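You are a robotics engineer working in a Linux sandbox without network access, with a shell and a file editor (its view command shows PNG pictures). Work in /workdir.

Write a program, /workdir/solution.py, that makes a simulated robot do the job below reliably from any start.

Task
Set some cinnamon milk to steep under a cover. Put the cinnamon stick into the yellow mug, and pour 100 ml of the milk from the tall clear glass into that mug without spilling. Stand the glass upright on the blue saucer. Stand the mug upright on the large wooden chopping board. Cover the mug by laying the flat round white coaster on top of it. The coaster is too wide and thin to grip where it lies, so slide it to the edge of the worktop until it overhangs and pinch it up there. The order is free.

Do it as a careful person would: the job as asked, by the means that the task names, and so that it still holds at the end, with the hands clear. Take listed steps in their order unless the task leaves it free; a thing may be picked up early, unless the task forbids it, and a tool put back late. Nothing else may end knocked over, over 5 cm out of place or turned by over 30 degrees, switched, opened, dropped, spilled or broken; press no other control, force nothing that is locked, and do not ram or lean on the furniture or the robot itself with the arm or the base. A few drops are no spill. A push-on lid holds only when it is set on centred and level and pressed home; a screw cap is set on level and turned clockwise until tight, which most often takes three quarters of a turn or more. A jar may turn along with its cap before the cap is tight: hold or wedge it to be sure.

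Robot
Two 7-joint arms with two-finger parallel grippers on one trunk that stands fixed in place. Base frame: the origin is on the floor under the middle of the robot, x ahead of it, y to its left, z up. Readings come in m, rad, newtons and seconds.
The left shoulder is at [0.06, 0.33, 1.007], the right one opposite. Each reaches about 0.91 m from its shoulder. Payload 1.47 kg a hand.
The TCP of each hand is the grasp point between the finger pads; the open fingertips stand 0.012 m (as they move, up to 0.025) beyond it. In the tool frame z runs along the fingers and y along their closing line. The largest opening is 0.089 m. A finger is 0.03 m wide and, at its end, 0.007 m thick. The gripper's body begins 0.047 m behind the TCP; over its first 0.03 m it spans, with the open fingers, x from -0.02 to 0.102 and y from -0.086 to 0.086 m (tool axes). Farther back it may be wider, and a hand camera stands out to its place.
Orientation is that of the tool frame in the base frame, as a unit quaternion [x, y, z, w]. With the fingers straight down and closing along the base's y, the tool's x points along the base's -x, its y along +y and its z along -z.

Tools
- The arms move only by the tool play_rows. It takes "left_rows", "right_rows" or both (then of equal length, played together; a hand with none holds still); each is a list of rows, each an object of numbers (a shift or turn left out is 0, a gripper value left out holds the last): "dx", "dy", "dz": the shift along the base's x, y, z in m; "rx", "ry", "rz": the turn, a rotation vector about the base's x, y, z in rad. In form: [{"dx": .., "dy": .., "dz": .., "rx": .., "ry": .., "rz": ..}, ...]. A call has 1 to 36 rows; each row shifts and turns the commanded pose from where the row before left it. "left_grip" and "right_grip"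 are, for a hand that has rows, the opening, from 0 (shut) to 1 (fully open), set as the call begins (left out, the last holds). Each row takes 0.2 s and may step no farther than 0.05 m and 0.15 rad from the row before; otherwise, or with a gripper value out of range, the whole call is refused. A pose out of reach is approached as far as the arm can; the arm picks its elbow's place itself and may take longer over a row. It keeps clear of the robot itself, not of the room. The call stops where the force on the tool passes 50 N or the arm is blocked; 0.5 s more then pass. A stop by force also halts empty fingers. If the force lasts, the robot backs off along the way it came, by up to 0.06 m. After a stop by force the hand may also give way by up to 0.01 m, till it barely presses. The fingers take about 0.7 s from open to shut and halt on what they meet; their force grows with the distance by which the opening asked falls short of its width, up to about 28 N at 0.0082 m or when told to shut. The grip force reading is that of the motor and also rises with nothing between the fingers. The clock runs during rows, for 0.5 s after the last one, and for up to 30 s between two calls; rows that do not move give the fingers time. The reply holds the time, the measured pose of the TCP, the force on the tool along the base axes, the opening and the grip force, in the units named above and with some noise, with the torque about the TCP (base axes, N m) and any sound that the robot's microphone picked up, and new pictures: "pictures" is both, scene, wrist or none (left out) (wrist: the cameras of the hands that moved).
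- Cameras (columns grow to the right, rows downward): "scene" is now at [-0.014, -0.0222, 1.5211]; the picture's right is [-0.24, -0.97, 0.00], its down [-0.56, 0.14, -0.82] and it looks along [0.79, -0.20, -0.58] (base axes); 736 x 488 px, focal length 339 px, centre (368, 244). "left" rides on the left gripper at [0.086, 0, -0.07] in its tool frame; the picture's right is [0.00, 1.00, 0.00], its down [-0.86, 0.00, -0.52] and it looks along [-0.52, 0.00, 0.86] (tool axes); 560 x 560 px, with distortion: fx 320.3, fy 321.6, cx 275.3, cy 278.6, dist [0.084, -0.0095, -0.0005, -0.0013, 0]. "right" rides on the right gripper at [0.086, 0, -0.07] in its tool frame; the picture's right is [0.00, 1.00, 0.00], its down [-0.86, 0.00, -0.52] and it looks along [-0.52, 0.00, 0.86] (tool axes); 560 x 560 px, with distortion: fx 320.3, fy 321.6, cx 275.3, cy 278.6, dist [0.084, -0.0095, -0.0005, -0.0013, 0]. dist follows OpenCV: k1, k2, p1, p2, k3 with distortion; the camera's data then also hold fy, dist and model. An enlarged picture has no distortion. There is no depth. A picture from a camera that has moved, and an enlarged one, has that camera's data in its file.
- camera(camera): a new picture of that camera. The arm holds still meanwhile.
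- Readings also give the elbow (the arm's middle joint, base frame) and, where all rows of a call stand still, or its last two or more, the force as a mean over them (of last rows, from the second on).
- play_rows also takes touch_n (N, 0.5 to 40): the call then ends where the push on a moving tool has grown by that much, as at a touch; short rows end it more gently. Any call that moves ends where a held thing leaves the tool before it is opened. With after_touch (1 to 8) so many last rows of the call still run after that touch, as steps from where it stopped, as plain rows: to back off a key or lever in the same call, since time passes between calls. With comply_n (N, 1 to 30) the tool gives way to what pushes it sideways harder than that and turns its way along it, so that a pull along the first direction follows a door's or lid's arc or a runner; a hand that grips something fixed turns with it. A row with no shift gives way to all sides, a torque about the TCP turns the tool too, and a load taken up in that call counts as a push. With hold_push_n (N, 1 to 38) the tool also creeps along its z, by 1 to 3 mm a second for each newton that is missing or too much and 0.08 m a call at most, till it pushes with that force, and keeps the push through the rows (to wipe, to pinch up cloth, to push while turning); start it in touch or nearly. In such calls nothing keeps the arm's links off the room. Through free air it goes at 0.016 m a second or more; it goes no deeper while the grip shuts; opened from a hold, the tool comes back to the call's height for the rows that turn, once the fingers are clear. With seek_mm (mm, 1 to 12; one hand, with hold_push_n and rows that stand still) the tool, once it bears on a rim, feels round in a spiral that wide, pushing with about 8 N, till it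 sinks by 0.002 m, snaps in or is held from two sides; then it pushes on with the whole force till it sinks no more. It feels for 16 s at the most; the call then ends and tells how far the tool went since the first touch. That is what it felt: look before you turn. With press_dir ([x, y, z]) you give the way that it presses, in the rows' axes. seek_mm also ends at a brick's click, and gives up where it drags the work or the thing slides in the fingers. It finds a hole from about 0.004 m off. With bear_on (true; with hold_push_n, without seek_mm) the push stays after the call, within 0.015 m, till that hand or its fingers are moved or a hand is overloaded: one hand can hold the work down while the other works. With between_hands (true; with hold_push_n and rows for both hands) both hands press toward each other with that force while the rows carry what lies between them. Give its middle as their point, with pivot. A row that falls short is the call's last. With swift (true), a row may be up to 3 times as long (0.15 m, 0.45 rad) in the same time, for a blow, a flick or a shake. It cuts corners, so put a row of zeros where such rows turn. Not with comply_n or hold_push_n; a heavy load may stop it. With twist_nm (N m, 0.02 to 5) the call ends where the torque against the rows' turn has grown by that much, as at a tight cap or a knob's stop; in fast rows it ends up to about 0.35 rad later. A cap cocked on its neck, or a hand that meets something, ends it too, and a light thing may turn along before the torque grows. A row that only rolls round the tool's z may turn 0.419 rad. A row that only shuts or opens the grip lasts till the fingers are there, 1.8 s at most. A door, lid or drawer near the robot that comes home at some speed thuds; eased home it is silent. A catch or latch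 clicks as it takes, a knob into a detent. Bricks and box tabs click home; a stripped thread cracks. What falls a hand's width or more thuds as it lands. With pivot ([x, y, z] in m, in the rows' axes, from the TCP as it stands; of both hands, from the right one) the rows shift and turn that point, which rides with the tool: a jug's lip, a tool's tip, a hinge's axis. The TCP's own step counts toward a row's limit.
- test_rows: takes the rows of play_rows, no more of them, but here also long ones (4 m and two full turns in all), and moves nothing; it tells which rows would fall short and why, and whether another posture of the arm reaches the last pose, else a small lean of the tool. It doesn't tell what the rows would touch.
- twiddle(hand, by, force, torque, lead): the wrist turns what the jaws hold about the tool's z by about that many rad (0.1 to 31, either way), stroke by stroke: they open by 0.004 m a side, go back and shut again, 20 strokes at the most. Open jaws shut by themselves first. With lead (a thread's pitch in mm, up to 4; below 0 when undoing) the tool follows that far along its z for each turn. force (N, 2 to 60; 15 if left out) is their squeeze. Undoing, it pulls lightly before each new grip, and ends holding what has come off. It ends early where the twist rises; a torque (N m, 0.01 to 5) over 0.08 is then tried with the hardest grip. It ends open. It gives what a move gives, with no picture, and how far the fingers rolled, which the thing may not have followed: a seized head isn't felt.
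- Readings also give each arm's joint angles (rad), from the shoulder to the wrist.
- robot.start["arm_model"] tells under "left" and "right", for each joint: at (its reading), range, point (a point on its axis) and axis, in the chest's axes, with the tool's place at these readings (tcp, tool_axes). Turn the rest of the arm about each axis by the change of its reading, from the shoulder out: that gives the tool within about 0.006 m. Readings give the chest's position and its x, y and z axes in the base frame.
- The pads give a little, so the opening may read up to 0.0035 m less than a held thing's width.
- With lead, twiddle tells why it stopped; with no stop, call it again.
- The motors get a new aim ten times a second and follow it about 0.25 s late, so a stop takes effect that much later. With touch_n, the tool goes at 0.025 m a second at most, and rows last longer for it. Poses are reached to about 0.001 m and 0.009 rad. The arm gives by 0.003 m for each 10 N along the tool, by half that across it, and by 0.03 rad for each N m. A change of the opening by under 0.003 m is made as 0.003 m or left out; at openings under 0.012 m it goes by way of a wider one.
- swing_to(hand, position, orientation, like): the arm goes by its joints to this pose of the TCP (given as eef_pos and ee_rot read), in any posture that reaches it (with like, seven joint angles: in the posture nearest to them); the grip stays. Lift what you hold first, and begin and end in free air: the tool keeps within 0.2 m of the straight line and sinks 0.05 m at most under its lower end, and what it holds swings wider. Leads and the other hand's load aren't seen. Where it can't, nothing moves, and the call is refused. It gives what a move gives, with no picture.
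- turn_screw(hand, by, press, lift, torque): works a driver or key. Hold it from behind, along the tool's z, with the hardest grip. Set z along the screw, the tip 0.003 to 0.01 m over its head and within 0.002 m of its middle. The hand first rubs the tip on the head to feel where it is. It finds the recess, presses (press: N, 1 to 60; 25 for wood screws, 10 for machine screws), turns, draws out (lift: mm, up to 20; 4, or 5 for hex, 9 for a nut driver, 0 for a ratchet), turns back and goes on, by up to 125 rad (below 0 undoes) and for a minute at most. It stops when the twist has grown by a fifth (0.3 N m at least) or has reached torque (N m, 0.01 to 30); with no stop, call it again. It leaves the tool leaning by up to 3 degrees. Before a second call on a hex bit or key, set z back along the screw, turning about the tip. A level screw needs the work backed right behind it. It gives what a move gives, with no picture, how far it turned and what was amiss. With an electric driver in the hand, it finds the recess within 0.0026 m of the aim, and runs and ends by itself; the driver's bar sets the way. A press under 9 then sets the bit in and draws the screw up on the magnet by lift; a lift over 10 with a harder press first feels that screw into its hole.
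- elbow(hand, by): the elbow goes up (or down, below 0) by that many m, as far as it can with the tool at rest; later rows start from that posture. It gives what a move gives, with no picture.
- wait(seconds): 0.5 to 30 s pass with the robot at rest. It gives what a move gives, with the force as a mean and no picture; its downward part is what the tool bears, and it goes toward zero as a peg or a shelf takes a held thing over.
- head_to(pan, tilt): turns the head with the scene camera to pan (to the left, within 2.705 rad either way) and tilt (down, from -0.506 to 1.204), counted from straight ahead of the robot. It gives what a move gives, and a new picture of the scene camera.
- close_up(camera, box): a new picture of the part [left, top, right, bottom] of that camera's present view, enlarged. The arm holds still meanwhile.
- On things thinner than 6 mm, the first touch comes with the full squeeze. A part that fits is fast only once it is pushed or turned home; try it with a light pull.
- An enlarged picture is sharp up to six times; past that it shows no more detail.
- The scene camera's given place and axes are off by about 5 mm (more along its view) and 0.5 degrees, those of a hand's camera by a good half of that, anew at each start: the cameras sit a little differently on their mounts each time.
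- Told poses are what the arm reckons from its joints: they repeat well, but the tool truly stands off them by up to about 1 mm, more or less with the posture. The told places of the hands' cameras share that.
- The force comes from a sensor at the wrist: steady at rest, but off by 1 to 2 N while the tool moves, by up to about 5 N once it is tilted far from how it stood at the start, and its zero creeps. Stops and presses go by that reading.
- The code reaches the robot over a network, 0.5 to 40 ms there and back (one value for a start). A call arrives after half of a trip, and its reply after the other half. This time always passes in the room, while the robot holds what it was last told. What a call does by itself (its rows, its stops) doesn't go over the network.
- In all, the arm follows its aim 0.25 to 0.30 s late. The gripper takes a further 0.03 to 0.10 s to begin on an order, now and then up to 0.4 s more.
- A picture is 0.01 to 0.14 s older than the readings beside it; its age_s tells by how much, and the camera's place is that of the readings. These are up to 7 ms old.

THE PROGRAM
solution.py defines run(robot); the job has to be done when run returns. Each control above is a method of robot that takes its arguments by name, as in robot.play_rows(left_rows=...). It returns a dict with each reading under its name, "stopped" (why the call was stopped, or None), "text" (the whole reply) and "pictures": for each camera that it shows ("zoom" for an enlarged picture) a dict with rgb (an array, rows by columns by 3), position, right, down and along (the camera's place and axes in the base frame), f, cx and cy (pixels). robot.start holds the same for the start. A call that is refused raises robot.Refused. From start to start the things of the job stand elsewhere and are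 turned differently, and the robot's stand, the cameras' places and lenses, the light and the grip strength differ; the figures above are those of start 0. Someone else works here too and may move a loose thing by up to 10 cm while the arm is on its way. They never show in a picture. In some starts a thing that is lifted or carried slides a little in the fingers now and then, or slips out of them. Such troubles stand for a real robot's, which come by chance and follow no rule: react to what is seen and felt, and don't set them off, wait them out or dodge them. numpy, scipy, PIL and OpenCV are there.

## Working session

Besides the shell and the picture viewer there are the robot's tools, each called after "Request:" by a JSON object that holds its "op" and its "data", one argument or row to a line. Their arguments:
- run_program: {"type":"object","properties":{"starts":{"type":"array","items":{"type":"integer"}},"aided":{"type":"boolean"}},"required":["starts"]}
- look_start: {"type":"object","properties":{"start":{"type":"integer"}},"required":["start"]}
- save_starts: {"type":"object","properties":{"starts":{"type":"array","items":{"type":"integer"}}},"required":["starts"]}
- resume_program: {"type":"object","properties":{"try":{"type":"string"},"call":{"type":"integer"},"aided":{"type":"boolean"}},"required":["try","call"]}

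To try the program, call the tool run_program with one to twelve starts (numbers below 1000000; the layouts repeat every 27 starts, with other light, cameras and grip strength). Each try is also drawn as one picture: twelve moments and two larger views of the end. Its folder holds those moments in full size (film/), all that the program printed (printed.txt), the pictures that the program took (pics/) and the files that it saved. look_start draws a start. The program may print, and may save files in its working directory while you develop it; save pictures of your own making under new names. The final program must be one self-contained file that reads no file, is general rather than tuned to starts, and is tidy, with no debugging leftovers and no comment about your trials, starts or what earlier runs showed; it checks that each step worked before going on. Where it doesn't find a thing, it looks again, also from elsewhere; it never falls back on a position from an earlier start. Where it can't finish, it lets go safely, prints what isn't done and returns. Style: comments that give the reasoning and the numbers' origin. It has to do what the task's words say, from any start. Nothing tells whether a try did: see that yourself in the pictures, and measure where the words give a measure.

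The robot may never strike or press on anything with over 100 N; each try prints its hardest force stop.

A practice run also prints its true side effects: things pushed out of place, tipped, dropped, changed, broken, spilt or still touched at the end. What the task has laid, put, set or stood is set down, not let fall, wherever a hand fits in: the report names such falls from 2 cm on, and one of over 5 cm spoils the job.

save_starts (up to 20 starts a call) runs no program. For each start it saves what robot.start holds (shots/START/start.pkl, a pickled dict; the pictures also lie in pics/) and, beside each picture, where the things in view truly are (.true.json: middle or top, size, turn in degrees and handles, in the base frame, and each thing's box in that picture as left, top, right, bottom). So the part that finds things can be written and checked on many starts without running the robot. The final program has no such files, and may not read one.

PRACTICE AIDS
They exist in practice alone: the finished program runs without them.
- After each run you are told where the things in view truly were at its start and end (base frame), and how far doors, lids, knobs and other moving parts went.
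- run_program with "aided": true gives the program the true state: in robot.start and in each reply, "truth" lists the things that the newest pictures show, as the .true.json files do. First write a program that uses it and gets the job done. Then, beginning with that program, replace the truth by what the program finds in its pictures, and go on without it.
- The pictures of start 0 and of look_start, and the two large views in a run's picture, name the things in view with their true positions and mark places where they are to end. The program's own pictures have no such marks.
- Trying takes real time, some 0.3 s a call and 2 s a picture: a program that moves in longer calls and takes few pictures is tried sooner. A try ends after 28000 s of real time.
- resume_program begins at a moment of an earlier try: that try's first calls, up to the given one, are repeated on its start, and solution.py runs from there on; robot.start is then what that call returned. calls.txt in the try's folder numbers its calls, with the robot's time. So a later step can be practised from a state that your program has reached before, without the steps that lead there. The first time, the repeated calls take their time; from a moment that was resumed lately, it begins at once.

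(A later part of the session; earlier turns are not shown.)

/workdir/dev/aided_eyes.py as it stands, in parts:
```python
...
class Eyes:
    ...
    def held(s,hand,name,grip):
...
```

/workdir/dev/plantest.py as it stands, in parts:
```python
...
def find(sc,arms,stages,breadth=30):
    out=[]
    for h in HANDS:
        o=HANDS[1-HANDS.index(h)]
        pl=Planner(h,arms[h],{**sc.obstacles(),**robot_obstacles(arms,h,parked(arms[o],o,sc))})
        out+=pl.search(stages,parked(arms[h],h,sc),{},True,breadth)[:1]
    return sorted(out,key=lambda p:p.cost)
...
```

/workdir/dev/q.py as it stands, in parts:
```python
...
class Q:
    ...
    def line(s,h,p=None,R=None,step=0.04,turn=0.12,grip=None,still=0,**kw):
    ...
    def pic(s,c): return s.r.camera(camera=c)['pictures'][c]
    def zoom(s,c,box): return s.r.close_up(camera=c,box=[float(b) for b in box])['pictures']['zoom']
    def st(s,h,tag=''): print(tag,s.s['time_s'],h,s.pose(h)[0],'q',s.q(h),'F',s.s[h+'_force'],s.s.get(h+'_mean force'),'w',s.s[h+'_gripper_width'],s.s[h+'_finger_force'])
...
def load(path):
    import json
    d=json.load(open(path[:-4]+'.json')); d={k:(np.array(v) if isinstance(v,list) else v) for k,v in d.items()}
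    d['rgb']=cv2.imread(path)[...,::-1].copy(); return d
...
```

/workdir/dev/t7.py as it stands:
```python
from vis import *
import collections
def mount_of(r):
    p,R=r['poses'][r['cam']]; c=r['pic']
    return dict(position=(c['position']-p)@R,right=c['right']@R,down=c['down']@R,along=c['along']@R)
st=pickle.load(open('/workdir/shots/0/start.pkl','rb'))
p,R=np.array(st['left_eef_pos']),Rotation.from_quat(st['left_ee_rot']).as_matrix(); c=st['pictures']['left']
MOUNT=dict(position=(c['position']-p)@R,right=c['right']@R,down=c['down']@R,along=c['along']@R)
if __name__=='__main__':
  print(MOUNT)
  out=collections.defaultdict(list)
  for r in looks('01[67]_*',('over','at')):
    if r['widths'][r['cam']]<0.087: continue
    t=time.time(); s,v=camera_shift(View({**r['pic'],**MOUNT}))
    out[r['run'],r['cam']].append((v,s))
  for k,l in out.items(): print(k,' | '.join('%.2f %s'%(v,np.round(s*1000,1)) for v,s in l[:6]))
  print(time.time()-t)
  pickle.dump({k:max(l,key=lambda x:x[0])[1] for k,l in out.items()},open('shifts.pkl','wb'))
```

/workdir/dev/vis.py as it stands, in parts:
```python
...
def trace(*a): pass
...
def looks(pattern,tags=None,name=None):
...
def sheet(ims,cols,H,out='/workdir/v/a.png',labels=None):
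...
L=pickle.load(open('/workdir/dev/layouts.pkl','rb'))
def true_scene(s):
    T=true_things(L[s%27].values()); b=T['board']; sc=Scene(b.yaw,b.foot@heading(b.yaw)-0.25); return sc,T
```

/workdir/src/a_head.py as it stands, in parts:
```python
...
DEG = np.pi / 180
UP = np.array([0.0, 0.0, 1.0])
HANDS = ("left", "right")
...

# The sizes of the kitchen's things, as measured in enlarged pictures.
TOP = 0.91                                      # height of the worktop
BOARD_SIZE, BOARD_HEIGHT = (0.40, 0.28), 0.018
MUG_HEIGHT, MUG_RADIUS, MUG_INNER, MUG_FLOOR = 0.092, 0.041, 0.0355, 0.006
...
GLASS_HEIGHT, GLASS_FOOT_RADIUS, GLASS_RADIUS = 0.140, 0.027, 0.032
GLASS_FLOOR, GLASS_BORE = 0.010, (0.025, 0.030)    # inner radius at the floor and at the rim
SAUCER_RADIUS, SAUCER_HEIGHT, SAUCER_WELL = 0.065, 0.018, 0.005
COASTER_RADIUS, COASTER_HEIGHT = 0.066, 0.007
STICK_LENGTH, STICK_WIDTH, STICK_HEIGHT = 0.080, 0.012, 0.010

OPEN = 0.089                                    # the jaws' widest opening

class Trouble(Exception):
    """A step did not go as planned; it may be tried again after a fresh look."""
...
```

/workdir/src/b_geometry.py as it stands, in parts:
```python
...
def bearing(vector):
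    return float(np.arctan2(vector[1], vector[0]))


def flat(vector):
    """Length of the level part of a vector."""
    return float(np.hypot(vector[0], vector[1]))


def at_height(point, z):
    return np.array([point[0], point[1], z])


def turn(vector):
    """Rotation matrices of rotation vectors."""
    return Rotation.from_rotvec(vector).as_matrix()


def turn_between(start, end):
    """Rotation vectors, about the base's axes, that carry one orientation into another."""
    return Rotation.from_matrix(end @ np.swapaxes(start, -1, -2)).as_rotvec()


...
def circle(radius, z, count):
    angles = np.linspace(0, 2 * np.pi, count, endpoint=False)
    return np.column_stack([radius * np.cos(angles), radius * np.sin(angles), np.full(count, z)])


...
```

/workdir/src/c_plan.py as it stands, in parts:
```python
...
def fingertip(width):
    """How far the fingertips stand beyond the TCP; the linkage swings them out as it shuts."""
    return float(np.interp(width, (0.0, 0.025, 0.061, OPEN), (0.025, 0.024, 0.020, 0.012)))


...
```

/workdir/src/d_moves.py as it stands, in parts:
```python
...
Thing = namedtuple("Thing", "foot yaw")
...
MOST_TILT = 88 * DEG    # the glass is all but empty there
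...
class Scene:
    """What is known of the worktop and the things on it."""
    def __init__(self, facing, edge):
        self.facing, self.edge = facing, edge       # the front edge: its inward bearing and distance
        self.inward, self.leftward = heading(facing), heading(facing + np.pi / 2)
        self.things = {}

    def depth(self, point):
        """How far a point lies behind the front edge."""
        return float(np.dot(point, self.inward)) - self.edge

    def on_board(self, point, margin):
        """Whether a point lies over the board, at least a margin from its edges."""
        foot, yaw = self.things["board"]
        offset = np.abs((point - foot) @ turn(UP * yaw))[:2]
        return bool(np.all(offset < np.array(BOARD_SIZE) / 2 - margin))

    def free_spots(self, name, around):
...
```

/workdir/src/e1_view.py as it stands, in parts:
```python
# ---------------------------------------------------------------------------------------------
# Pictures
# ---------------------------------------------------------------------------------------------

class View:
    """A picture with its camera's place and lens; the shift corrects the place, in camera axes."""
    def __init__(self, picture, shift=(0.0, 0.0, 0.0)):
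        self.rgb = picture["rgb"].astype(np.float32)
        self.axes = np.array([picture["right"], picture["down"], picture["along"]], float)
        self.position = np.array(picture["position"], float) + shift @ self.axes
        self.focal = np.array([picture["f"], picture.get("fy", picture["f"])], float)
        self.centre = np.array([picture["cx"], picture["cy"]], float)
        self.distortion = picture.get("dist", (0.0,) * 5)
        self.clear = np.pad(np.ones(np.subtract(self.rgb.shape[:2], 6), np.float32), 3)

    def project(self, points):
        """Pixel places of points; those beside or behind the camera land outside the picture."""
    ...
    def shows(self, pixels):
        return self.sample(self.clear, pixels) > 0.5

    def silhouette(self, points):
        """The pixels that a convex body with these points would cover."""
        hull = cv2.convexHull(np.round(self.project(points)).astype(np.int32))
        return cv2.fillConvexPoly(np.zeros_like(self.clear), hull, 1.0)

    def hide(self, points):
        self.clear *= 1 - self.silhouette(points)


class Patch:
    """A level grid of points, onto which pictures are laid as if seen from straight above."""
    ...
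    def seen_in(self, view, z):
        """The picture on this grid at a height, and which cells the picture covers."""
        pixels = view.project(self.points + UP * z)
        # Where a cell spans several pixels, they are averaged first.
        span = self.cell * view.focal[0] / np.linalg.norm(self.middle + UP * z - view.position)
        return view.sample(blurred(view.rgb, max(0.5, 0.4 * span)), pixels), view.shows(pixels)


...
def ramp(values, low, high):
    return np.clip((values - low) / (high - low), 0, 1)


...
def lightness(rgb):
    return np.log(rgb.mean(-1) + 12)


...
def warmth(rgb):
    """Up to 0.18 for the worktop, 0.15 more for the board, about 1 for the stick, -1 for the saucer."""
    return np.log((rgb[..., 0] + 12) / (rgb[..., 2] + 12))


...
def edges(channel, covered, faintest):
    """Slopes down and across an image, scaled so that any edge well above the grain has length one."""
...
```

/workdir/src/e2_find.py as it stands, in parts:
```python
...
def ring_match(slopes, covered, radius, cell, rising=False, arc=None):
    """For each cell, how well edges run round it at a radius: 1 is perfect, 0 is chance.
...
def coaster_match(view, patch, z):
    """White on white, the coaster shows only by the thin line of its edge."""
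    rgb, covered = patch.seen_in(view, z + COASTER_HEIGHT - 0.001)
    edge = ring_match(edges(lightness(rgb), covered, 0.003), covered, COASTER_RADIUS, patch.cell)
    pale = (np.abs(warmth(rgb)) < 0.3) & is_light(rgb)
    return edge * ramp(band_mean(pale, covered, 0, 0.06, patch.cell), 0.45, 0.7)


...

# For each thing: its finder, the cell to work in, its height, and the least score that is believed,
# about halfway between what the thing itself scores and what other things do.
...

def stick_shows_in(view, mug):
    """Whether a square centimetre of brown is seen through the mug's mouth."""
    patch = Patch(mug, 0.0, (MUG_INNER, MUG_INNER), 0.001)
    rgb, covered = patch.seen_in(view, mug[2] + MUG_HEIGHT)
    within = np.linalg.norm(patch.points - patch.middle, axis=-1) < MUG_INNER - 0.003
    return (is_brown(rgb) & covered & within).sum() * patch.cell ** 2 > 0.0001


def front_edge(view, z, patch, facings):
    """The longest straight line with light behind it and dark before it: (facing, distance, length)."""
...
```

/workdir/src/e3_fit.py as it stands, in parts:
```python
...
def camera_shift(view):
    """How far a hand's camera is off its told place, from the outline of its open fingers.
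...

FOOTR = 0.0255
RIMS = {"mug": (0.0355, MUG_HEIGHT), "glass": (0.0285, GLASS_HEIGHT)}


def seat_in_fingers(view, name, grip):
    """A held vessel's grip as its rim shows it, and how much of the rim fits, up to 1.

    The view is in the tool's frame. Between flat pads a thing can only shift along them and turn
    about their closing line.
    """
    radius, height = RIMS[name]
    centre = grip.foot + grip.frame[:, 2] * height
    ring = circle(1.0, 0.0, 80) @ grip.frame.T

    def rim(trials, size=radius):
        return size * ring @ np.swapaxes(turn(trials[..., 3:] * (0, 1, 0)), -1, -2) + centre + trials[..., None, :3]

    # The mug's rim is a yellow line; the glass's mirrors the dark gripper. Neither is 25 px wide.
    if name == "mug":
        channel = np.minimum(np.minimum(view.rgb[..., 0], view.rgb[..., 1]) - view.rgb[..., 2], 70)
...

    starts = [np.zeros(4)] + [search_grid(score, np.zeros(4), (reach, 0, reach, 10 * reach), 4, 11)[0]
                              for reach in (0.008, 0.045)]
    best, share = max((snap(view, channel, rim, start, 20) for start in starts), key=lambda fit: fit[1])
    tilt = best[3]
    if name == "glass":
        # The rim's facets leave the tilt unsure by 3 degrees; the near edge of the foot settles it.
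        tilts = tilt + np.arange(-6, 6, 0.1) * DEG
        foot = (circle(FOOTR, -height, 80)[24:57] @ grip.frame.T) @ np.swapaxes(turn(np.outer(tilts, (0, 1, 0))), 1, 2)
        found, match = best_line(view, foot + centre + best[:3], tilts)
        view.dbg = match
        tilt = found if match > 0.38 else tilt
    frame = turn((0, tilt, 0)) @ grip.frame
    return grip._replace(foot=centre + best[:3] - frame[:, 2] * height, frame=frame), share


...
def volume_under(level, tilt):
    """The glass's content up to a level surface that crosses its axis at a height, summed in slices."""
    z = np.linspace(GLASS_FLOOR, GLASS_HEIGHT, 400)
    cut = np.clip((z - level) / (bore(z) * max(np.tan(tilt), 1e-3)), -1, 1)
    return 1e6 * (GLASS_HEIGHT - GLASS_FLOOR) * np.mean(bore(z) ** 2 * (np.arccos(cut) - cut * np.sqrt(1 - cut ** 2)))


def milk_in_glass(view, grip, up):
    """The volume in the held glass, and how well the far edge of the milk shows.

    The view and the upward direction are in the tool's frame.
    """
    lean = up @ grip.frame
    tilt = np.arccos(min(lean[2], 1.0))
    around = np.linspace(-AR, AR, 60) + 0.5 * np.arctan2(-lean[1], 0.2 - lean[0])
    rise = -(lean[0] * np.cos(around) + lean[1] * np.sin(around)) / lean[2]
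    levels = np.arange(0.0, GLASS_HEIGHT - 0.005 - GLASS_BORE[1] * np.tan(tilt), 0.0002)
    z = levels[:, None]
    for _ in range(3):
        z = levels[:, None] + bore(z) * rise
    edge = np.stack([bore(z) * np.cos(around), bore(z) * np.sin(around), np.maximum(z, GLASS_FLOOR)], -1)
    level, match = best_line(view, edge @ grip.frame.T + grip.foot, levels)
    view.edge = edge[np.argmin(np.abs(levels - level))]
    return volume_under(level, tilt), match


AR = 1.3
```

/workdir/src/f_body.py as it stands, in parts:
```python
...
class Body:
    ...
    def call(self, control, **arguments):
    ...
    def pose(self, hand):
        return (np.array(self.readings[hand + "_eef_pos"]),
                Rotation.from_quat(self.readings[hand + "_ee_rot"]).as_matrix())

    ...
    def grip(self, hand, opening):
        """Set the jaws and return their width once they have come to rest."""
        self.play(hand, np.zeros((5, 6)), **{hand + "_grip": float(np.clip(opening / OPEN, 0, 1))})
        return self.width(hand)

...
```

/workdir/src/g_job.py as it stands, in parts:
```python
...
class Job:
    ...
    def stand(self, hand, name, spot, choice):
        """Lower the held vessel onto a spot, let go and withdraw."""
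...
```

```bash
cd /workdir; python - <<'E'
import re
p='src/e3_fit.py'; s=open(p).read()
s='''# ---------------------------------------------------------------------------------------------
# Fitting outlines to the fingers and to what they hold; these views are in the tool's frame
# ---------------------------------------------------------------------------------------------

'''+s.lstrip('\n')
s=s.replace("FOOTR = 0.0255\nRIMS = {\"mug\": (0.0355, MUG_HEIGHT), \"glass\": (0.0285, GLASS_HEIGHT)}\n\n\n","")
s=s.replace("    radius, height = RIMS[name]\n","    radius, height = (MUG_INNER, MUG_HEIGHT) if name == \"mug\" else (GLASS_LIP, GLASS_HEIGHT)\n")
s=s.replace("circle(FOOTR, -height, 80)","circle(GLASS_SOLE, -height, 80)")
s=s.replace("        view.dbg = match\n        tilt = found if match > 0.38 else tilt\n","        tilt = found if match > 0.38 else tilt if abs(tilt) > 3.5 * DEG else 0.0\n")
s=s.replace("    view.edge = edge[np.argmin(np.abs(levels - level))]\n","")
s=s.replace("np.linspace(-AR, AR, 60)","np.linspace(-75 * DEG, 75 * DEG, 60)").replace("\n\nAR = 1.3\n","")
s=s.replace('''def milk_in_glass(''','''def tilt_that_keeps(volume):
    """The tilt at which so much stays in the glass, level with its lip."""
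    return brentq(lambda tilt: volume_under(GLASS_HEIGHT - GLASS_BORE[1] * np.tan(tilt), tilt) - volume,
                  0.0, MOST_TILT + DEG)


def milk_in_glass(''')
open(p,'w').write(s.rstrip('\n')+'\n\n\n')
p='src/a_head.py'; s=open(p).read()
s=s.replace("SAUCER_RADIUS, SAUCER_H","GLASS_SOLE, GLASS_LIP = 0.0255, 0.0285          # radii of the lines that its foot and rim show\nSAUCER_RADIUS, SAUCER_H")
open(p,'w').write(s)
E
cat > src/e4_eyes.py <<'E'
# ---------------------------------------------------------------------------------------------
# Looking
# ---------------------------------------------------------------------------------------------

# "doubt" is how far off the place that was seen may be.
Sighting = namedtuple("Sighting", "thing score doubt")


class Eyes:
    """Takes pictures and keeps the scene up to date with them."""

    def __init__(self, body):
        self.body, self.mounts, self.doubts = body, {}, {}
        self.shifts = {hand: (0.0, np.zeros(3)) for hand in HANDS}     # best fit so far, its shift
        pictures = body.readings["pictures"]
        for hand in HANDS:
            place, frame = body.pose(hand)
            self.mounts[hand] = {axis: pictures[hand][axis] @ frame for axis in ("right", "down", "along")}
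            self.mounts[hand]["position"] = (pictures[hand]["position"] - place) @ frame
        self.scene = self.find_worktop(pictures["scene"])

    def find_worktop(self, picture):
        """The head sees the worktop's white front face, so the outline is that face's lower edge."""
        for pan in (0.0, 0.7, -0.7, None):
            facing, edge, length = front_edge(View(picture), TOP - TOP_THICKNESS,
                                              Patch((0.5, 0.0), 0.0, (0.5, 0.9), 0.005),
                                              np.arange(-70, 71) * DEG)
            trace("edge", facing / DEG, edge, length)
            if length > 0.3:
                return Scene(facing, edge)
            if pan is not None:
                picture = self.body.call("head_to", pan=pan, tilt=0.8)["pictures"]["scene"]
        raise Trouble("the worktop's edge is not to be seen")

    # ----- taking pictures -----

    def calibrated(self, hand):
        return self.shifts[hand][0] > 0.5

    def hand_views(self, hand):
        """A new picture of a hand's camera, as views in the base's frame and in the tool's."""
        picture, width = self.body.picture(hand), self.body.width(hand)
        mounted = {**picture, **self.mounts[hand]}
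        if width > OPEN - 0.002 and self.shifts[hand][0] < 0.7:
            shift, fit = camera_shift(View(mounted))
            trace("shift", hand, shift, fit)
            if fit > max(self.shifts[hand][0], 0.4):
                self.shifts[hand] = fit, shift
        view, near = View(picture, self.shifts[hand][1]), View(mounted, self.shifts[hand][1])
        # The gripper's white body fills the picture from 37 degrees under its middle.
        near.clear[int(near.centre[1] + near.focal[1] * np.tan(37 * DEG)):] = 0
        view.clear = near.clear.copy()
        for side in (-1, 1):
            view.clear *= 1 - near.silhouette(np.array(
                [(x, side * (width / 2 + out), fingertip(width) + z) for x in (-0.017, 0.017)
                 for out, z in ((0.0, 0.001), (0.008, 0.001), (0.0, -0.07), (0.035, -0.07))]))
        view.error = (0.001 if self.calibrated(hand) else 0.005), 0.006
        return view, near

    def head_views(self, patch):
        """The head's picture toward a patch of the worktop, whole and enlarged."""
        way = patch.middle + UP * TOP - HEAD
        tilt = min(np.arctan2(-way[2], flat(way)), 1.2)
        whole = View(self.body.call("head_to", pan=bearing(way), tilt=tilt)["pictures"]["scene"])
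        pixels = whole.project(patch.points[::5, ::5] + UP * (TOP + 0.04)).reshape(-1, 2)
        box = np.clip([pixels.min(0), pixels.max(0)], 0, whole.rgb.shape[1::-1]).astype(int)
        enlarged = self.body.call("close_up", camera="scene", box=box.ravel().tolist())["pictures"]["zoom"]
        return whole, View(enlarged)

    # ----- reading them -----

    def sight(self, view, name, middle, half_sizes, finder=None):
        """The best candidate for a thing on a patch of the worktop, or None if there is none to believe."""
        scene, finder = self.scene, finder or FINDERS[name]
        patch, known = Patch(middle, scene.facing, half_sizes, finder.cell), scene.things.get(name)
        # Nothing rests with its middle before the edge, or could be reached 0.52 behind it.
        handicap = 1.0 * (np.abs(patch.points @ scene.inward - scene.edge - 0.255) > 0.265)
        if known:
            handicap += 0.08 * ramp(np.linalg.norm(patch.points - at_height(known.foot, 0), axis=-1), 0, 0.1)
        # The height at which to look follows from the place that is found, and that from the height.
        z = known.foot[2] if known else TOP
        for _ in range(3):
            place, yaw, score = finder.find(view, patch, z, handicap, known and known.yaw)
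            looked, z = z, scene.ground(name, place) if score > finder.least else TOP
            if abs(z - looked) < 0.001:
                break
        way = at_height(place, looked + finder.height) - view.position
        distance = np.linalg.norm(way)
        doubt = (view.error[0] + view.error[1] * distance) * distance / max(-way[2], 1e-3) + finder.blur
        trace("  sight", name, score, doubt, place, looked)
        return Sighting(Thing(at_height(place, z), yaw), score, doubt) if score > finder.least else None

    def sight_near(self, view, name, finder=None):
        """Someone may have moved a thing by 0.10 since it was last seen."""
        reach = 0.11 + (0.25 if name == "board" else 0.08)
        return self.sight(view, name, self.scene.things[name].foot, (reach, reach), finder)

    def adopt(self, name, sighting):
        """Take a sighting over, unless it only agrees with a much sharper one. Returns the change."""
        known, doubt = self.scene.things.get(name), self.doubts.get(name, 1.0)
        change = flat(sighting.thing.foot - known.foot) if known else 1.0
        if sighting.doubt > 1.5 * doubt and change < 1.5 * (sighting.doubt + doubt):
            return 0.0
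        self.scene.things[name], self.doubts[name] = sighting.thing, sighting.doubt
        return change

    def expect(self, name, thing, doubt):
        """Note where the robot itself has put a thing."""
        self.scene.things[name], self.doubts[name] = thing, doubt

    def take_in(self, view, names, anywhere=()):
        """Update the things that clearly show in a hand's view, and return their names.

        Those listed as "anywhere" are looked for all over the view, the others near their places.
        """
        scene, seen = self.scene, set()
        for name in names:
            if name in anywhere:
                aim = view.position + view.axes[2] * (TOP - view.position[2]) / view.axes[2, 2]
                sighting = self.sight(view, name, aim + scene.inward * (0.24 - scene.depth(aim)),
                                      (0.45, 0.6) if name == "board" else (0.33, 0.4))
            elif view.shows(view.project(scene.things[name].foot[None] + UP * FINDERS[name].height)):
                sighting = self.sight_near(view, name)
            else:
                continue
            if sighting and sighting.score > FINDERS[name].least + 0.08 and sighting.doubt < 0.02:
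                self.adopt(name, sighting)
                seen.add(name)
        if "mug" in seen and stick_shows_in(view, scene.things["mug"].foot):
            scene.spice()
            seen.add("stick")
        if "coaster" in seen and scene.covered():
            seen |= {"mug"}
        return seen

    def refine_edge(self, view, near):
        """From over the worktop, its outline is the top's own edge, and sharper than the head saw it."""
        scene = self.scene
        if scene.depth(view.position) > 0.02:
            patch = Patch(near - scene.inward * scene.depth(near), scene.facing, (0.03, 0.22), 0.002)
            _, edge, length = front_edge(view, TOP, patch, [scene.facing])
            trace("  edge", edge, length)
            if length > 0.06:
                scene.edge = edge

    # ----- what the job asks for -----

    def survey(self):
        """Look along the whole worktop with the head. Returns the names of the things that are seen."""
        scene, best = self.scene, {}
        for aside in (-0.6, -0.2, 0.2, 0.6):
            middle = scene.inward * (scene.edge + 0.22) + scene.leftward * aside
            whole, enlarged = self.head_views(Patch(middle, scene.facing, (0.28, 0.29), 0.01))
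            for name in FINDERS:
                sighting = (self.sight(whole, name, middle, (0.3, 0.55)) if name == "board"
                            else self.sight(enlarged, name, middle, (0.3, 0.3)))
                if sighting and (name not in best or sighting.score > best[name].score):
                    best[name] = sighting
        for name, sighting in best.items():
            if name != "stick" or not scene.spiced:
                self.adopt(name, sighting)
        return set(best)

    def look_round(self, hand, wanted=()):
        """Take in all that an empty hand's camera shows; the wanted things may be anywhere."""
        view, _ = self.hand_views(hand)
        return self.take_in(view, [name for name in FINDERS if name in wanted or name in self.scene.things], wanted)

    def look_at(self, hand, name, held=None):
        """Look for a thing near its place, with the head if the hand's camera does not show it.

        Returns by how much its place has changed, or None if neither camera shows it. "held" is
        the name of what the hand holds and the grip on it.
        """
        scene, finder = self.scene, FINDERS[name]
        view, near = self.hand_views(hand)
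        if not held:
            self.take_in(view, [other for other in scene.things if other != name])
        elif held[0] == "mug" or name == "saucer":
            # The mug hides what is behind it; so does the glass, as far up as milk may stand.
            radius, height = (MUG_RADIUS, MUG_HEIGHT) if held[0] == "mug" else (GLASS_RADIUS, 0.075)
            hull = np.vstack([circle(radius, 0.0, 16), circle(radius + 0.002, height, 16)])
            view.clear *= 1 - near.silhouette(hull @ held[1].frame.T + held[1].foot)
            finder = SAUCER_GLIMPSE if name == "saucer" else finder
        sighting = self.sight_near(view, name, finder)
        if name == "coaster":
            self.refine_edge(view, scene.things[name].foot)
        if not sighting:
            reach = 0.36 if name == "board" else 0.19
            sighting = self.sight_near(self.head_views(Patch(scene.things[name].foot, 0.0, (reach, reach), 0.01))[1], name)
        change = sighting and self.adopt(name, sighting)
        if name == "mug" and not held and stick_shows_in(view, scene.things["mug"].foot):
            scene.spice()
        return change

    def seat(self, hand, name, grip):
        """How a held vessel sits in the fingers, or None if its rim does not show; and the view."""
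        _, near = self.hand_views(hand)
        seated, share = seat_in_fingers(near, name, grip)
        trace("  seat", name, share, (seated.foot - grip.foot) @ grip.frame, turn_between(grip.frame, seated.frame)[1] / DEG)
        return seated if share > 0.3 else None, near
E
python - <<'E'
p='/workdir/src/e2_find.py'; s=open(p).read()
i=s.index('# For each thing: its finder'); j=s.index('def stick_shows_in')
s=s[:i]+'''# For each thing: its finder, the cell to work in, its height, how vague its outline is, and the least
# score that is believed, about halfway between what the thing itself scores and what others do.
Finder = namedtuple("Finder", "find cell height blur least")
FINDERS = {"board": Finder(find_board, 0.005, BOARD_HEIGHT, 0.008, 0.5),
           "saucer": Finder(partial(find_round, saucer_match), 0.0015, SAUCER_HEIGHT, 0.0, 0.3),
           "mug": Finder(find_mug, 0.0012, MUG_HEIGHT, 0.0, 0.4),
           "glass": Finder(partial(find_round, glass_match), 0.0012, GLASS_HEIGHT, 0.0, 0.5),
           "coaster": Finder(partial(find_round, coaster_match), 0.0012, COASTER_HEIGHT, 0.0, 0.38),
           "stick": Finder(find_stick, 0.0012, STICK_HEIGHT, 0.0, 0.5)}
SAUCER_GLIMPSE = Finder(partial(find_round, saucer_glimpse), 0.002, SAUCER_HEIGHT, 0.008, 0.5)


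'''+s[j:]
open(p,'w').write(s.rstrip('\n')+'\n\n\n')
p='/workdir/src/e1_view.py'; s=open(p).read()
s=s.replace('''np.float32), 3)
''','''np.float32), 3)
        self.error = 0.006, 0.01        # of the camera's place and axes, as told for the head's
''',1)
s=s.replace('''
    def hide(self, points):
        self.clear *= 1 - self.silhouette(points)
''','')
open(p,'w').write(s)
p='/workdir/src/a_head.py'; s=open(p).read()
s=s.replace("TOP = 0.91                                      # height of the worktop","TOP, TOP_THICKNESS = 0.91, 0.028                # the worktop")
s=s.replace("OPEN = 0.089 ","HEAD = np.array([0.0, 0.0, 1.51])               # about where the head's camera is\nOPEN = 0.089 ")
open(p,'w').write(s)
p='/workdir/src/d_moves.py'; s=open(p).read()
s=s.replace('''        self.things = {}
''','''        self.things = {}
        self.spiced = False         # whether the stick has been seen in the mug

    def spice(self):
        self.spiced = True
        self.things.pop("stick", None)

    def covered(self):
        return "coaster" in self.things and self.things["coaster"].foot[2] > TOP + MUG_HEIGHT / 2
''')
s=s.replace('''        foot, yaw = self.things["board"]
        offset = np.abs((point - foot) @ turn(UP * yaw))[:2]
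        return bool(np.all(offset < np.array(BOARD_SIZE) / 2 - margin))
''','''        if "board" not in self.things:
            return False
        foot, yaw = self.things["board"]
        offset = np.abs((point - foot) @ turn(UP * yaw))[:2]
        return bool(np.all(offset < np.array(BOARD_SIZE) / 2 - margin))

    def ground(self, name, point):
        """The height at which a thing rests if its middle is over a point."""
        for upper, lower, reach, rise in (("coaster", "mug", MUG_RADIUS, MUG_HEIGHT),
                                          ("glass", "saucer", 0.03, SAUCER_WELL)):
            if name == upper and lower in self.things and flat(point - self.things[lower].foot) < reach:
                return self.things[lower].foot[2] + rise
        return TOP + BOARD_HEIGHT * (name != "board" and self.on_board(point, 0.0))
''')
open(p,'w').write(s)
E
cat > dev/t15.py <<'E'
# finders on logged hand looks, all things in view
from vis import *
from t7 import MOUNT
import collections,vis
SH=pickle.load(open('shifts.pkl','rb'))
class B:
    def picture(s,h): return s.r['pic']
    def width(s,h): return s.r['widths'][h]
out=collections.defaultdict(list); rng=np.random.default_rng(0); T0=0
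for r in looks('01[67]_*',('over','at')):
    e=Eyes.__new__(Eyes); e.body=B(); e.body.r=r; h=r['cam']; e.mounts={h:MOUNT}; e.shifts={h:(1.0,SH.get((r['run'],h),np.zeros(3)))}; e.doubts={}
    s=int(r['run'].split('start')[1]); sc,T=true_scene(s); e.scene=sc
    truth={**{n:Thing(*t) for n,t in r['prior'].items()},**r['T']}
    if 'stick' in truth and truth['stick'].foot[2]>TOP+0.02: del truth['stick']
    sc.things={n:Thing(t.foot+np.r_[rng.normal(0,0.01,2),0],t.yaw) for n,t in truth.items()}
    view,near=e.hand_views(h)
    for n in truth:
        if not view.shows(view.project(sc.things[n].foot[None]+UP*FINDERS[n].height)) and n!=r['name']: continue
        t0=time.time(); f=FINDERS[n]._replace(least=0.15); g=e.sight_near(view,n,f); T0+=time.time()-t0
        if g: out[n].append((r['id'],r['tag'][0].upper() if n==r['name'] else '-',g.score,g.doubt*1000,flat(g.thing.foot-truth[n].foot)*1000,np.degrees((g.thing.yaw-truth[n].yaw+np.pi/2)%np.pi-np.pi/2 if n!='mug' else (g.thing.yaw-truth[n].yaw+np.pi)%(2*np.pi)-np.pi)))
        else: out[n].append((r['id'],r['tag'][0].upper() if n==r['name'] else '-',0,0,0,0))
pickle.dump(dict(out),open('t15.pkl','wb'))
for n,l in out.items():
    L_=FINDERS[n].least
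    ok=[x for x in l if x[2]>L_]; r_=np.array([x[4]/x[3] for x in ok])
    print('\n',n,len(l),'found',len(ok),'err/doubt pct',np.percentile(r_,(50,90,100)).round(2),'score pct',np.percentile([x[2] for x in ok],(0,10,50)).round(2))
    print('  bad:',' '.join('%s%s s%.2f d%.0f e%.0f y%.0f|'%x for x in ok if x[4]>1.3*x[3] or (n in('mug','stick','board') and abs(x[5])>(15 if n=='mug' else 3))))
    print('  missed targets:',' '.join('%s%s s%.2f d%.0f e%.0f y%.0f|'%x for x in l if x[2]<=L_ and x[1]=='A'))
    print('  wrong max',max([x[2] for x in l if x[4]>20]+[0]))
print(T0/sum(map(len,out.values())))
E
cd dev; export OMP_NUM_THREADS=1; python t15.py
```

```text
 mug 56 found 44 err/doubt pct [0.53 0.82 1.34] score pct [0.44 0.78 0.83]
  bad: 017_3:43A s0.85 d3 e5 y0| 017_6:46- s0.44 d621 e198 y-69|
  missed targets: 
  wrong max 0.43972174644470213

 board 39 found 34 err/doubt pct [2.57 3.81 6.11] score pct [0.57 0.66 0.81]
  bad: 016_3:9- s0.81 d13 e42 y-1| 016_3:13- s0.82 d13 e44 y-1| 016_7:4- s0.67 d15 e32 y-1| 016_7:5- s0.66 d16 e99 y85| 016_7:9- s0.86 d12 e29 y-1| 016_7:13- s0.82 d13 e39 y1| 016_7:31- s0.83 d19 e48 y0| 017_0:10- s0.81 d12 e37 y1| 017_0:31- s0.88 d12 e39 y-1| 017_1:10- s0.83 d12 e34 y1| 017_1:31- s0.72 d12 e47 y1| 017_1:35- s0.87 d19 e42 y0| 017_23:16- s0.78 d13 e28 y-1| 017_23:17- s0.80 d14 e26 y-1| 017_23:22- s0.83 d12 e35 y-1| 017_23:43- s0.77 d12 e45 y-1| 017_23:47- s0.75 d24 e42 y-3| 017_23:48- s0.57 d48 e70 y-12| 017_3:10- s0.74 d13 e26 y-2| 017_3:40- s0.92 d12 e28 y1| 017_3:43- s0.75 d13 e48 y-1| 017_5:4- s0.66 d15 e33 y0| 017_5:5- s0.60 d19 e29 y0| 017_5:10- s0.81 d13 e41 y-1| 017_5:27- s0.71 d31 e70 y-3| 017_5:31- s0.81 d14 e58 y1| 017_6:20- s0.81 d11 e60 y12| 017_6:38- s0.81 d13 e32 y0| 017_6:45- s0.82 d21 e51 y1| 017_9:10- s0.75 d13 e33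 y0| 017_9:28- s0.83 d15 e42 y-1| 017_9:31- s0.72 d13 e35 y-1| 017_9:35- s0.83 d19 e39 y0|
  missed targets: 
  wrong max 0.923946879371168

 coaster 63 found 51 err/doubt pct [ 1.13  2.34 42.92] score pct [0.4  0.43 0.6 ]
  bad: 016_3:11- s0.70 d4 e6 y77| 016_7:10- s0.48 d4 e10 y36| 016_7:11- s0.51 d4 e12 y36| 016_7:27- s0.54 d6 e12 y36| 017_1:4- s0.43 d3 e5 y78| 017_1:5- s0.43 d3 e6 y78| 017_1:29- s0.58 d3 e5 y78| 017_1:32O s0.72 d3 e7 y78| 017_3:10- s0.63 d5 e201 y-89| 017_3:39- s0.40 d7 e17 y-89| 017_3:40- s0.43 d4 e6 y-89| 017_3:41- s0.46 d3 e6 y-89| 017_5:27- s0.44 d12 e20 y-45| 017_5:28- s0.45 d5 e9 y-45| 017_5:32O s0.56 d3 e9 y-45| 017_5:40A s0.63 d5 e10 y-10| 017_6:43A s0.65 d3 e5 y56| 017_6:44A s0.59 d3 e4 y60| 017_9:28- s0.60 d4 e6 y32|
  missed targets: 017_3:48A s0.38 d5 e5 y89|
  wrong max 0.6257512402534485

 stick 34 found 32 err/doubt pct [0.64 1.34 2.17] score pct [0.52 0.79 0.93]
  bad: 016_3:10O s0.62 d3 e4 y-4| 017_1:29A s0.87 d2 e3 y1| 017_3:10- s0.91 d4 e6 y-2| 017_3:40O s0.98 d3 e5 y0| 017_3:41A s0.97 d2 e5 y0|
  missed targets: 
  wrong max 0

 saucer 19 found 19 err/doubt pct [0.51 0.84 1.19] score pct [0.44 0.51 0.68]
  bad: 
  missed targets: 
  wrong max 0

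 glass 32 found 31 err/doubt pct [0.61 0.88 1.42] score pct [0.58 0.64 0.71]
  bad: 017_6:22A s0.71 d3 e5 y87|
  missed targets: 
  wrong max 0.2652728266667298
0.051917919896757654
```

```bash
cd /workdir/dev; export OMP_NUM_THREADS=1; cat > t16.py <<'E'
from vis import *
from t7 import MOUNT
SH=pickle.load(open('shifts.pkl','rb'))
name=sys.argv[1]; ids=sys.argv[2:]
ims=[];lab=[]
for r in looks('01[67]_*',('over','at','below')):
    if r['id'] not in ids: continue
    v=View(r['pic'],SH.get((r['run'],r['cam']),np.zeros(3))); truth={**{n:Thing(*t) for n,t in r['prior'].items()},**r['T']}; t=truth[name]
    if name=='board':
        pa=Patch(t.foot,t.yaw,(0.3,0.3),0.002); im,c=pa.seen_in(v,TOP+BOARD_HEIGHT*0.7); im=np.ascontiguousarray(im*c[...,None])
        cv2.rectangle(im,(150-70,150-100),(150+70,150+100),(255,0,0),1); w=warmth(im)
        ims+=[im,np.clip(w*500,0,255)]; lab+=[r['id'],'']
    else:
        pa=Patch(t.foot,0,(0.09,0.09),0.0006); im,c=pa.seen_in(v,t.foot[2]+0.006); g=im.mean(-1); m=np.median(g); im=np.ascontiguousarray(np.dstack([np.clip((g-m)*5+170,0,255)]*3))
        for a in np.arange(0,6.28,0.3): cv2.circle(im,(int(150+110*np.cos(a)),int(150+110*np.sin(a))),1,(255,0,0),-1)
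        d=(v.position-t.foot); d2=d[:2]/np.linalg.norm(d); cv2.line(im,(150,150),(int(150+60*d2[1]),int(150+60*d2[0])),(0,0,255),1)
        ims.append(im); lab.append(r['id'])
sheet(ims,6,300,labels=lab)
E
python - <<'E'
from vis import *
for n in ('large chopping board','coaster'): print(sorted({tuple(np.round(L[s][n]['size'],4)) for s in range(27)}))
print(L[3]['large chopping board'])
E
python t16.py board 016_3:9 016_7:5 017_0:10 017_1:31 017_6:20 017_5:27; cp ../v/a.png ../v/b.png; python t16.py coaster 016_7:10 016_7:11 017_1:4 017_1:32 017_3:10 017_3:39 017_3:48 017_5:28 017_5:32 017_5:40 017_6:43 017_9:28
```

```text
[(np.float64(0.4), np.float64(0.28))]
[(np.float64(0.132), np.float64(0.132), np.float64(0.007))]
{'name': 'large chopping board', 'top': [0.715, -0.035, 0.928], 'size': [0.4, 0.28], 'yaw': 0.0}
```

View /workdir/v/b.png

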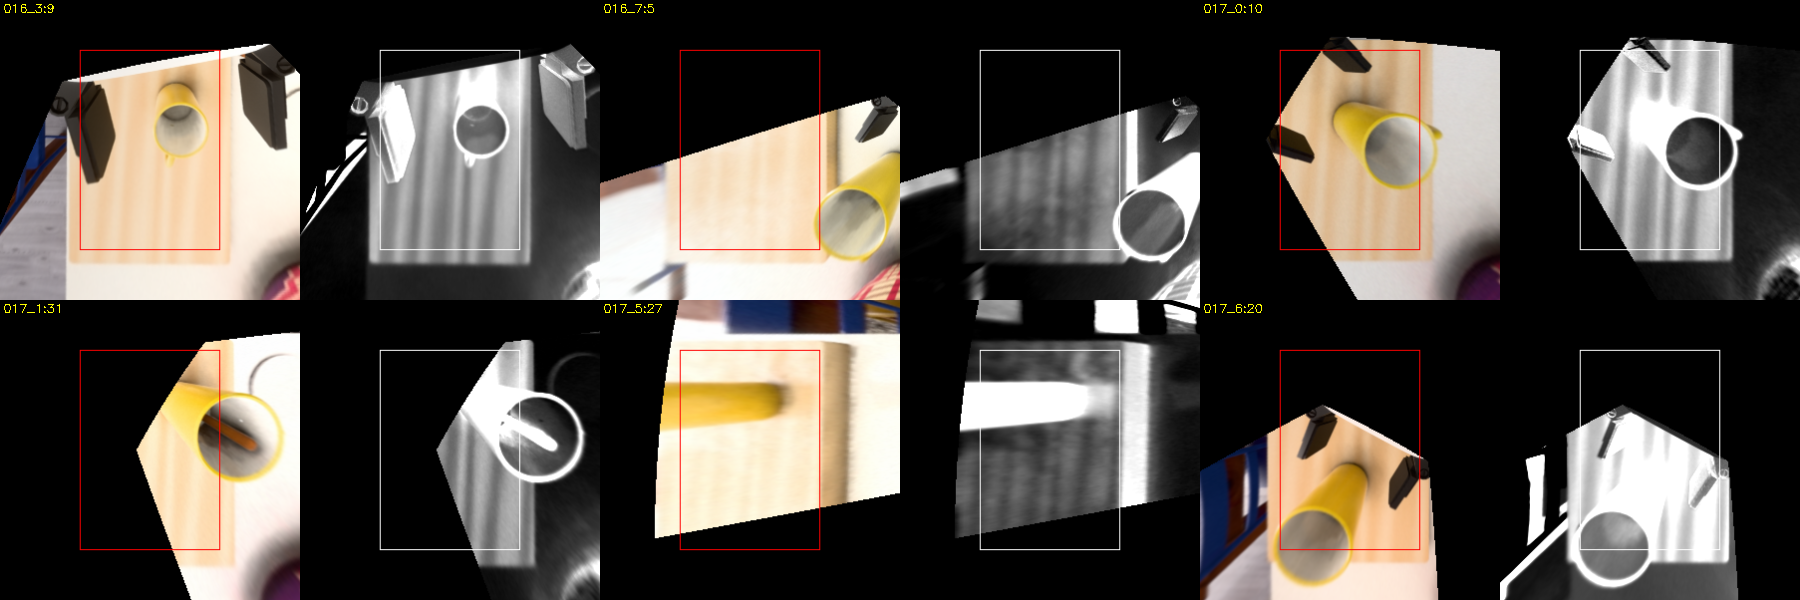

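View /workdir/v/a.png

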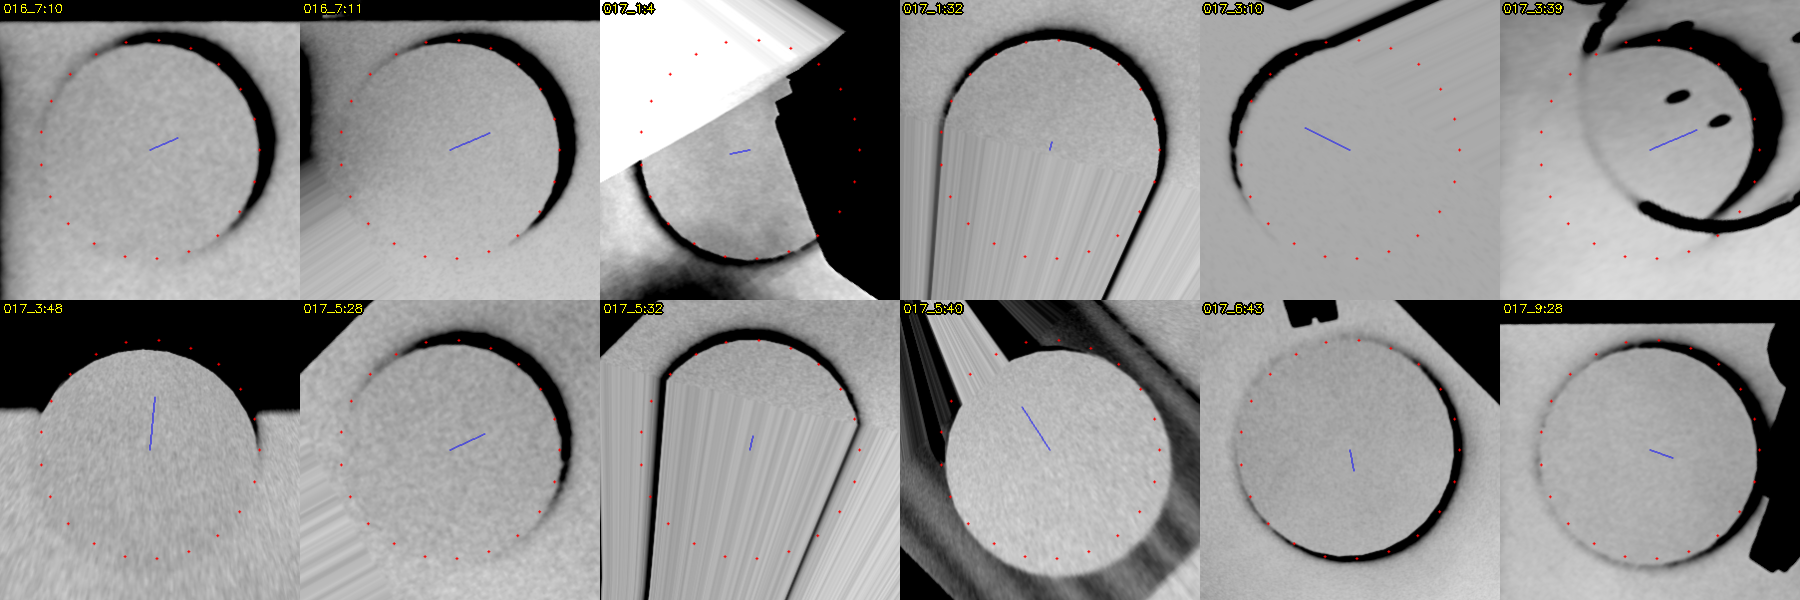

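```bash
cd /workdir; python - <<'E'
p='/workdir/src/a_head.py'; s=open(p).read()
s=s.replace("(0.40, 0.28), 0.018","(0.45, 0.32), 0.018"); open(p,'w').write(s)
p='/workdir/src/e2_find.py'; s=open(p).read()
s=s.replace('''    """White on white, the coaster shows only by the thin line of its edge."""
    rgb, covered = patch.seen_in(view, z + COASTER_HEIGHT - 0.001)
    edge = ring_match(edges(lightness(rgb), covered, 0.003), covered, COASTER_RADIUS, patch.cell)
''','''    """White on white, the coaster shows only by the thin shade beyond the edge of its top."""
    rgb, covered = patch.seen_in(view, z + COASTER_HEIGHT)
    edge = ring_match(edges(-lightness(rgb), covered, 0.003), covered, COASTER_RADIUS, patch.cell, rising=True)
''')
open(p,'w').write(s)
E
cd dev; export OMP_NUM_THREADS=1; python t15.py | grep -A3 -E "^ (board|coaster)"
cat > t17.py <<'E'
# head tiles
from vis import *
import collections
out=collections.defaultdict(list)
for f in sorted(glob.glob('../runs/01[23]_start*/survey.pkl')):
    s=int(f.split('start')[1].split('/')[0]); pics,_=pickle.load(open(f,'rb'))
    if len(pics)<5: continue
    sc,T=true_scene(s); e=Eyes.__new__(Eyes); e.scene=sc; e.doubts={}
    for n in sys.argv[1:] or FINDERS:
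        G=(0,0);B=0
        for k,p,w in((0.28,pics[2],pics[1]),(0.66,pics[4],pics[3])):
            m=T['board'].foot+k*sc.leftward-0.03*sc.inward; fi=FINDERS[n]._replace(least=0.05)
            g=e.sight(View(w),n,m,(0.3,0.55),fi) if n=='board' else e.sight(View(p),n,m,(0.3,0.3),fi)
            if g and flat(g.thing.foot-T[n].foot)<0.04:
                G=max(G,(g.score,flat(g.thing.foot-T[n].foot)*1000))
            elif g: B=max(B,g.score)
        out[n].append((s,G[0],G[1],B))
for n,l in out.items(): print(n,FINDERS[n].least,' '.join('%d:%.2f(%.0f)/%.2f'%x for x in l))
E
python t17.py
```

```text
 board 39 found 34 err/doubt pct [0.79 1.61 8.91] score pct [0.66 0.73 0.87]
  bad: 016_3:13- s0.91 d13 e20 y0| 016_7:5- s0.75 d15 e132 y73| 017_1:31- s0.79 d12 e19 y1| 017_23:43- s0.90 d12 e16 y-1| 017_23:47- s0.84 d24 e13 y-3| 017_23:48- s0.66 d48 e36 y-6| 017_5:10- s0.92 d13 e20 y-1| 017_5:27- s0.73 d33 e49 y-3| 017_5:31- s0.94 d13 e27 y1| 017_6:20- s0.87 d11 e30 y8|
  missed targets: 
  wrong max 0.9352334689895505
--
 coaster 63 found 42 err/doubt pct [ 0.8   1.53 44.86] score pct [0.38 0.42 0.58]
  bad: 017_1:10- s0.74 d4 e190 y78| 017_1:29- s0.51 d3 e4 y78| 017_3:39- s0.47 d7 e174 y-89| 017_3:40- s0.45 d4 e6 y-89| 017_5:40A s0.82 d5 e8 y-10| 017_6:44A s0.65 d3 e5 y60|
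  missed targets: 016_7:29A s0.31 d3 e1 y36| 016_7:32A s0.33 d6 e7 y36| 017_3:45A s0.35 d3 e1 y-89| 017_6:43A s0.33 d3 e133 y56| 017_6:46A s0.36 d13 e169 y60| 017_9:33A s0.32 d3 e1 y32|
  wrong max 0.7380242776870728
board 0.5 10:0.65(10)/0.33 11:0.81(7)/0.00 12:0.78(11)/0.23 13:0.83(7)/0.00 2:0.86(11)/0.07 3:0.77(20)/0.07 4:0.79(10)/0.07 5:0.77(5)/0.22 6:0.60(5)/0.25 7:0.84(7)/0.13 8:0.81(18)/0.00 9:0.56(7)/0.09 14:0.83(15)/0.07 15:0.76(11)/0.05 16:0.78(15)/0.00 17:0.80(11)/0.29 18:0.64(0)/0.33 19:0.73(11)/0.00 20:0.83(10)/0.00 21:0.80(16)/0.34 22:0.80(16)/0.08 23:0.79(16)/0.26 26:0.72(10)/0.21 9:0.76(11)/0.11
saucer 0.3 10:0.64(3)/0.00 11:0.93(6)/0.00 12:0.65(5)/0.00 13:0.95(13)/0.00 2:0.93(9)/0.00 3:0.92(7)/0.00 4:0.95(3)/0.00 5:0.45(7)/0.00 6:0.93(5)/0.00 7:0.94(1)/0.00 8:0.96(15)/0.00 9:0.96(9)/0.00 14:0.96(12)/0.00 15:0.96(9)/0.00 16:0.79(19)/0.00 17:0.92(10)/0.00 18:0.89(2)/0.00 19:0.92(16)/0.00 20:0.91(5)/0.00 21:0.96(9)/0.00 22:0.96(10)/0.00 23:0.96(4)/0.00 26:0.96(9)/0.00 9:0.96(9)/0.00
mug 0.4 10:0.91(6)/0.25 11:0.94(8)/0.25 12:0.89(10)/0.23 13:0.97(12)/0.09 2:0.94(11)/0.27 3:0.90(15)/0.12 4:0.95(3)/0.20 5:0.91(6)/0.18 6:0.94(4)/0.08 7:0.92(3)/0.19 8:0.95(18)/0.00 9:0.94(9)/0.12 14:0.96(13)/0.24 15:0.95(10)/0.17 16:0.93(17)/0.00 17:0.90(10)/0.21 18:0.88(3)/0.14 19:0.91(12)/0.15 20:0.93(9)/0.10 21:0.94(11)/0.13 22:0.95(12)/0.15 23:0.95(8)/0.27 26:0.92(9)/0.27 9:0.95(9)/0.13
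glass 0.5 10:0.60(9)/0.33 11:0.67(11)/0.31 12:0.71(9)/0.35 13:0.69(12)/0.33 2:0.69(14)/0.41 3:0.67(16)/0.36 4:0.64(3)/0.00 5:0.65(5)/0.34 6:0.72(7)/0.34 7:0.68(3)/0.00 8:0.58(21)/0.46 9:0.69(10)/0.00 14:0.68(12)/0.00 15:0.65(11)/0.33 16:0.76(15)/0.00 17:0.75(7)/0.36 18:0.65(5)/0.00 19:0.76(13)/0.00 20:0.69(9)/0.40 21:0.76(10)/0.00 22:0.64(15)/0.36 23:0.71(3)/0.28 26:0.58(6)/0.33 9:0.68(10)/0.00
coaster 0.38 10:0.56(5)/0.54 11:0.70(7)/0.37 12:0.61(4)/0.50 13:0.71(11)/0.37 2:0.60(7)/0.57 3:0.62(9)/0.44 4:0.58(3)/0.49 5:0.70(4)/0.56 6:0.63(2)/0.49 7:0.63(2)/0.48 8:0.74(13)/0.35 9:0.58(8)/0.36 14:0.74(11)/0.42 15:0.57(7)/0.42 16:0.00(0)/0.50 17:0.54(8)/0.50 18:0.50(5)/0.48 19:0.00(0)/0.50 20:0.64(5)/0.31 21:0.53(10)/0.51 22:0.68(9)/0.48 23:0.53(2)/0.38 26:0.00(0)/0.52 9:0.65(8)/0.35
stick 0.5 10:0.92(6)/0.00 11:0.86(7)/0.00 12:0.83(8)/0.00 13:0.90(12)/0.00 2:0.88(12)/0.00 3:0.89(9)/0.00 4:0.87(3)/0.00 5:0.86(6)/0.00 6:0.95(4)/0.00 7:0.93(1)/0.00 8:0.86(14)/0.00 9:0.99(9)/0.00 14:0.98(11)/0.93 15:0.81(10)/0.00 16:0.98(14)/0.00 17:0.86(7)/0.00 18:0.92(8)/0.00 19:0.24(22)/0.00 20:0.98(5)/0.00 21:0.98(9)/0.00 22:0.93(8)/0.00 23:0.93(5)/0.00 26:0.99(7)/0.00 9:0.97(9)/0.00
```

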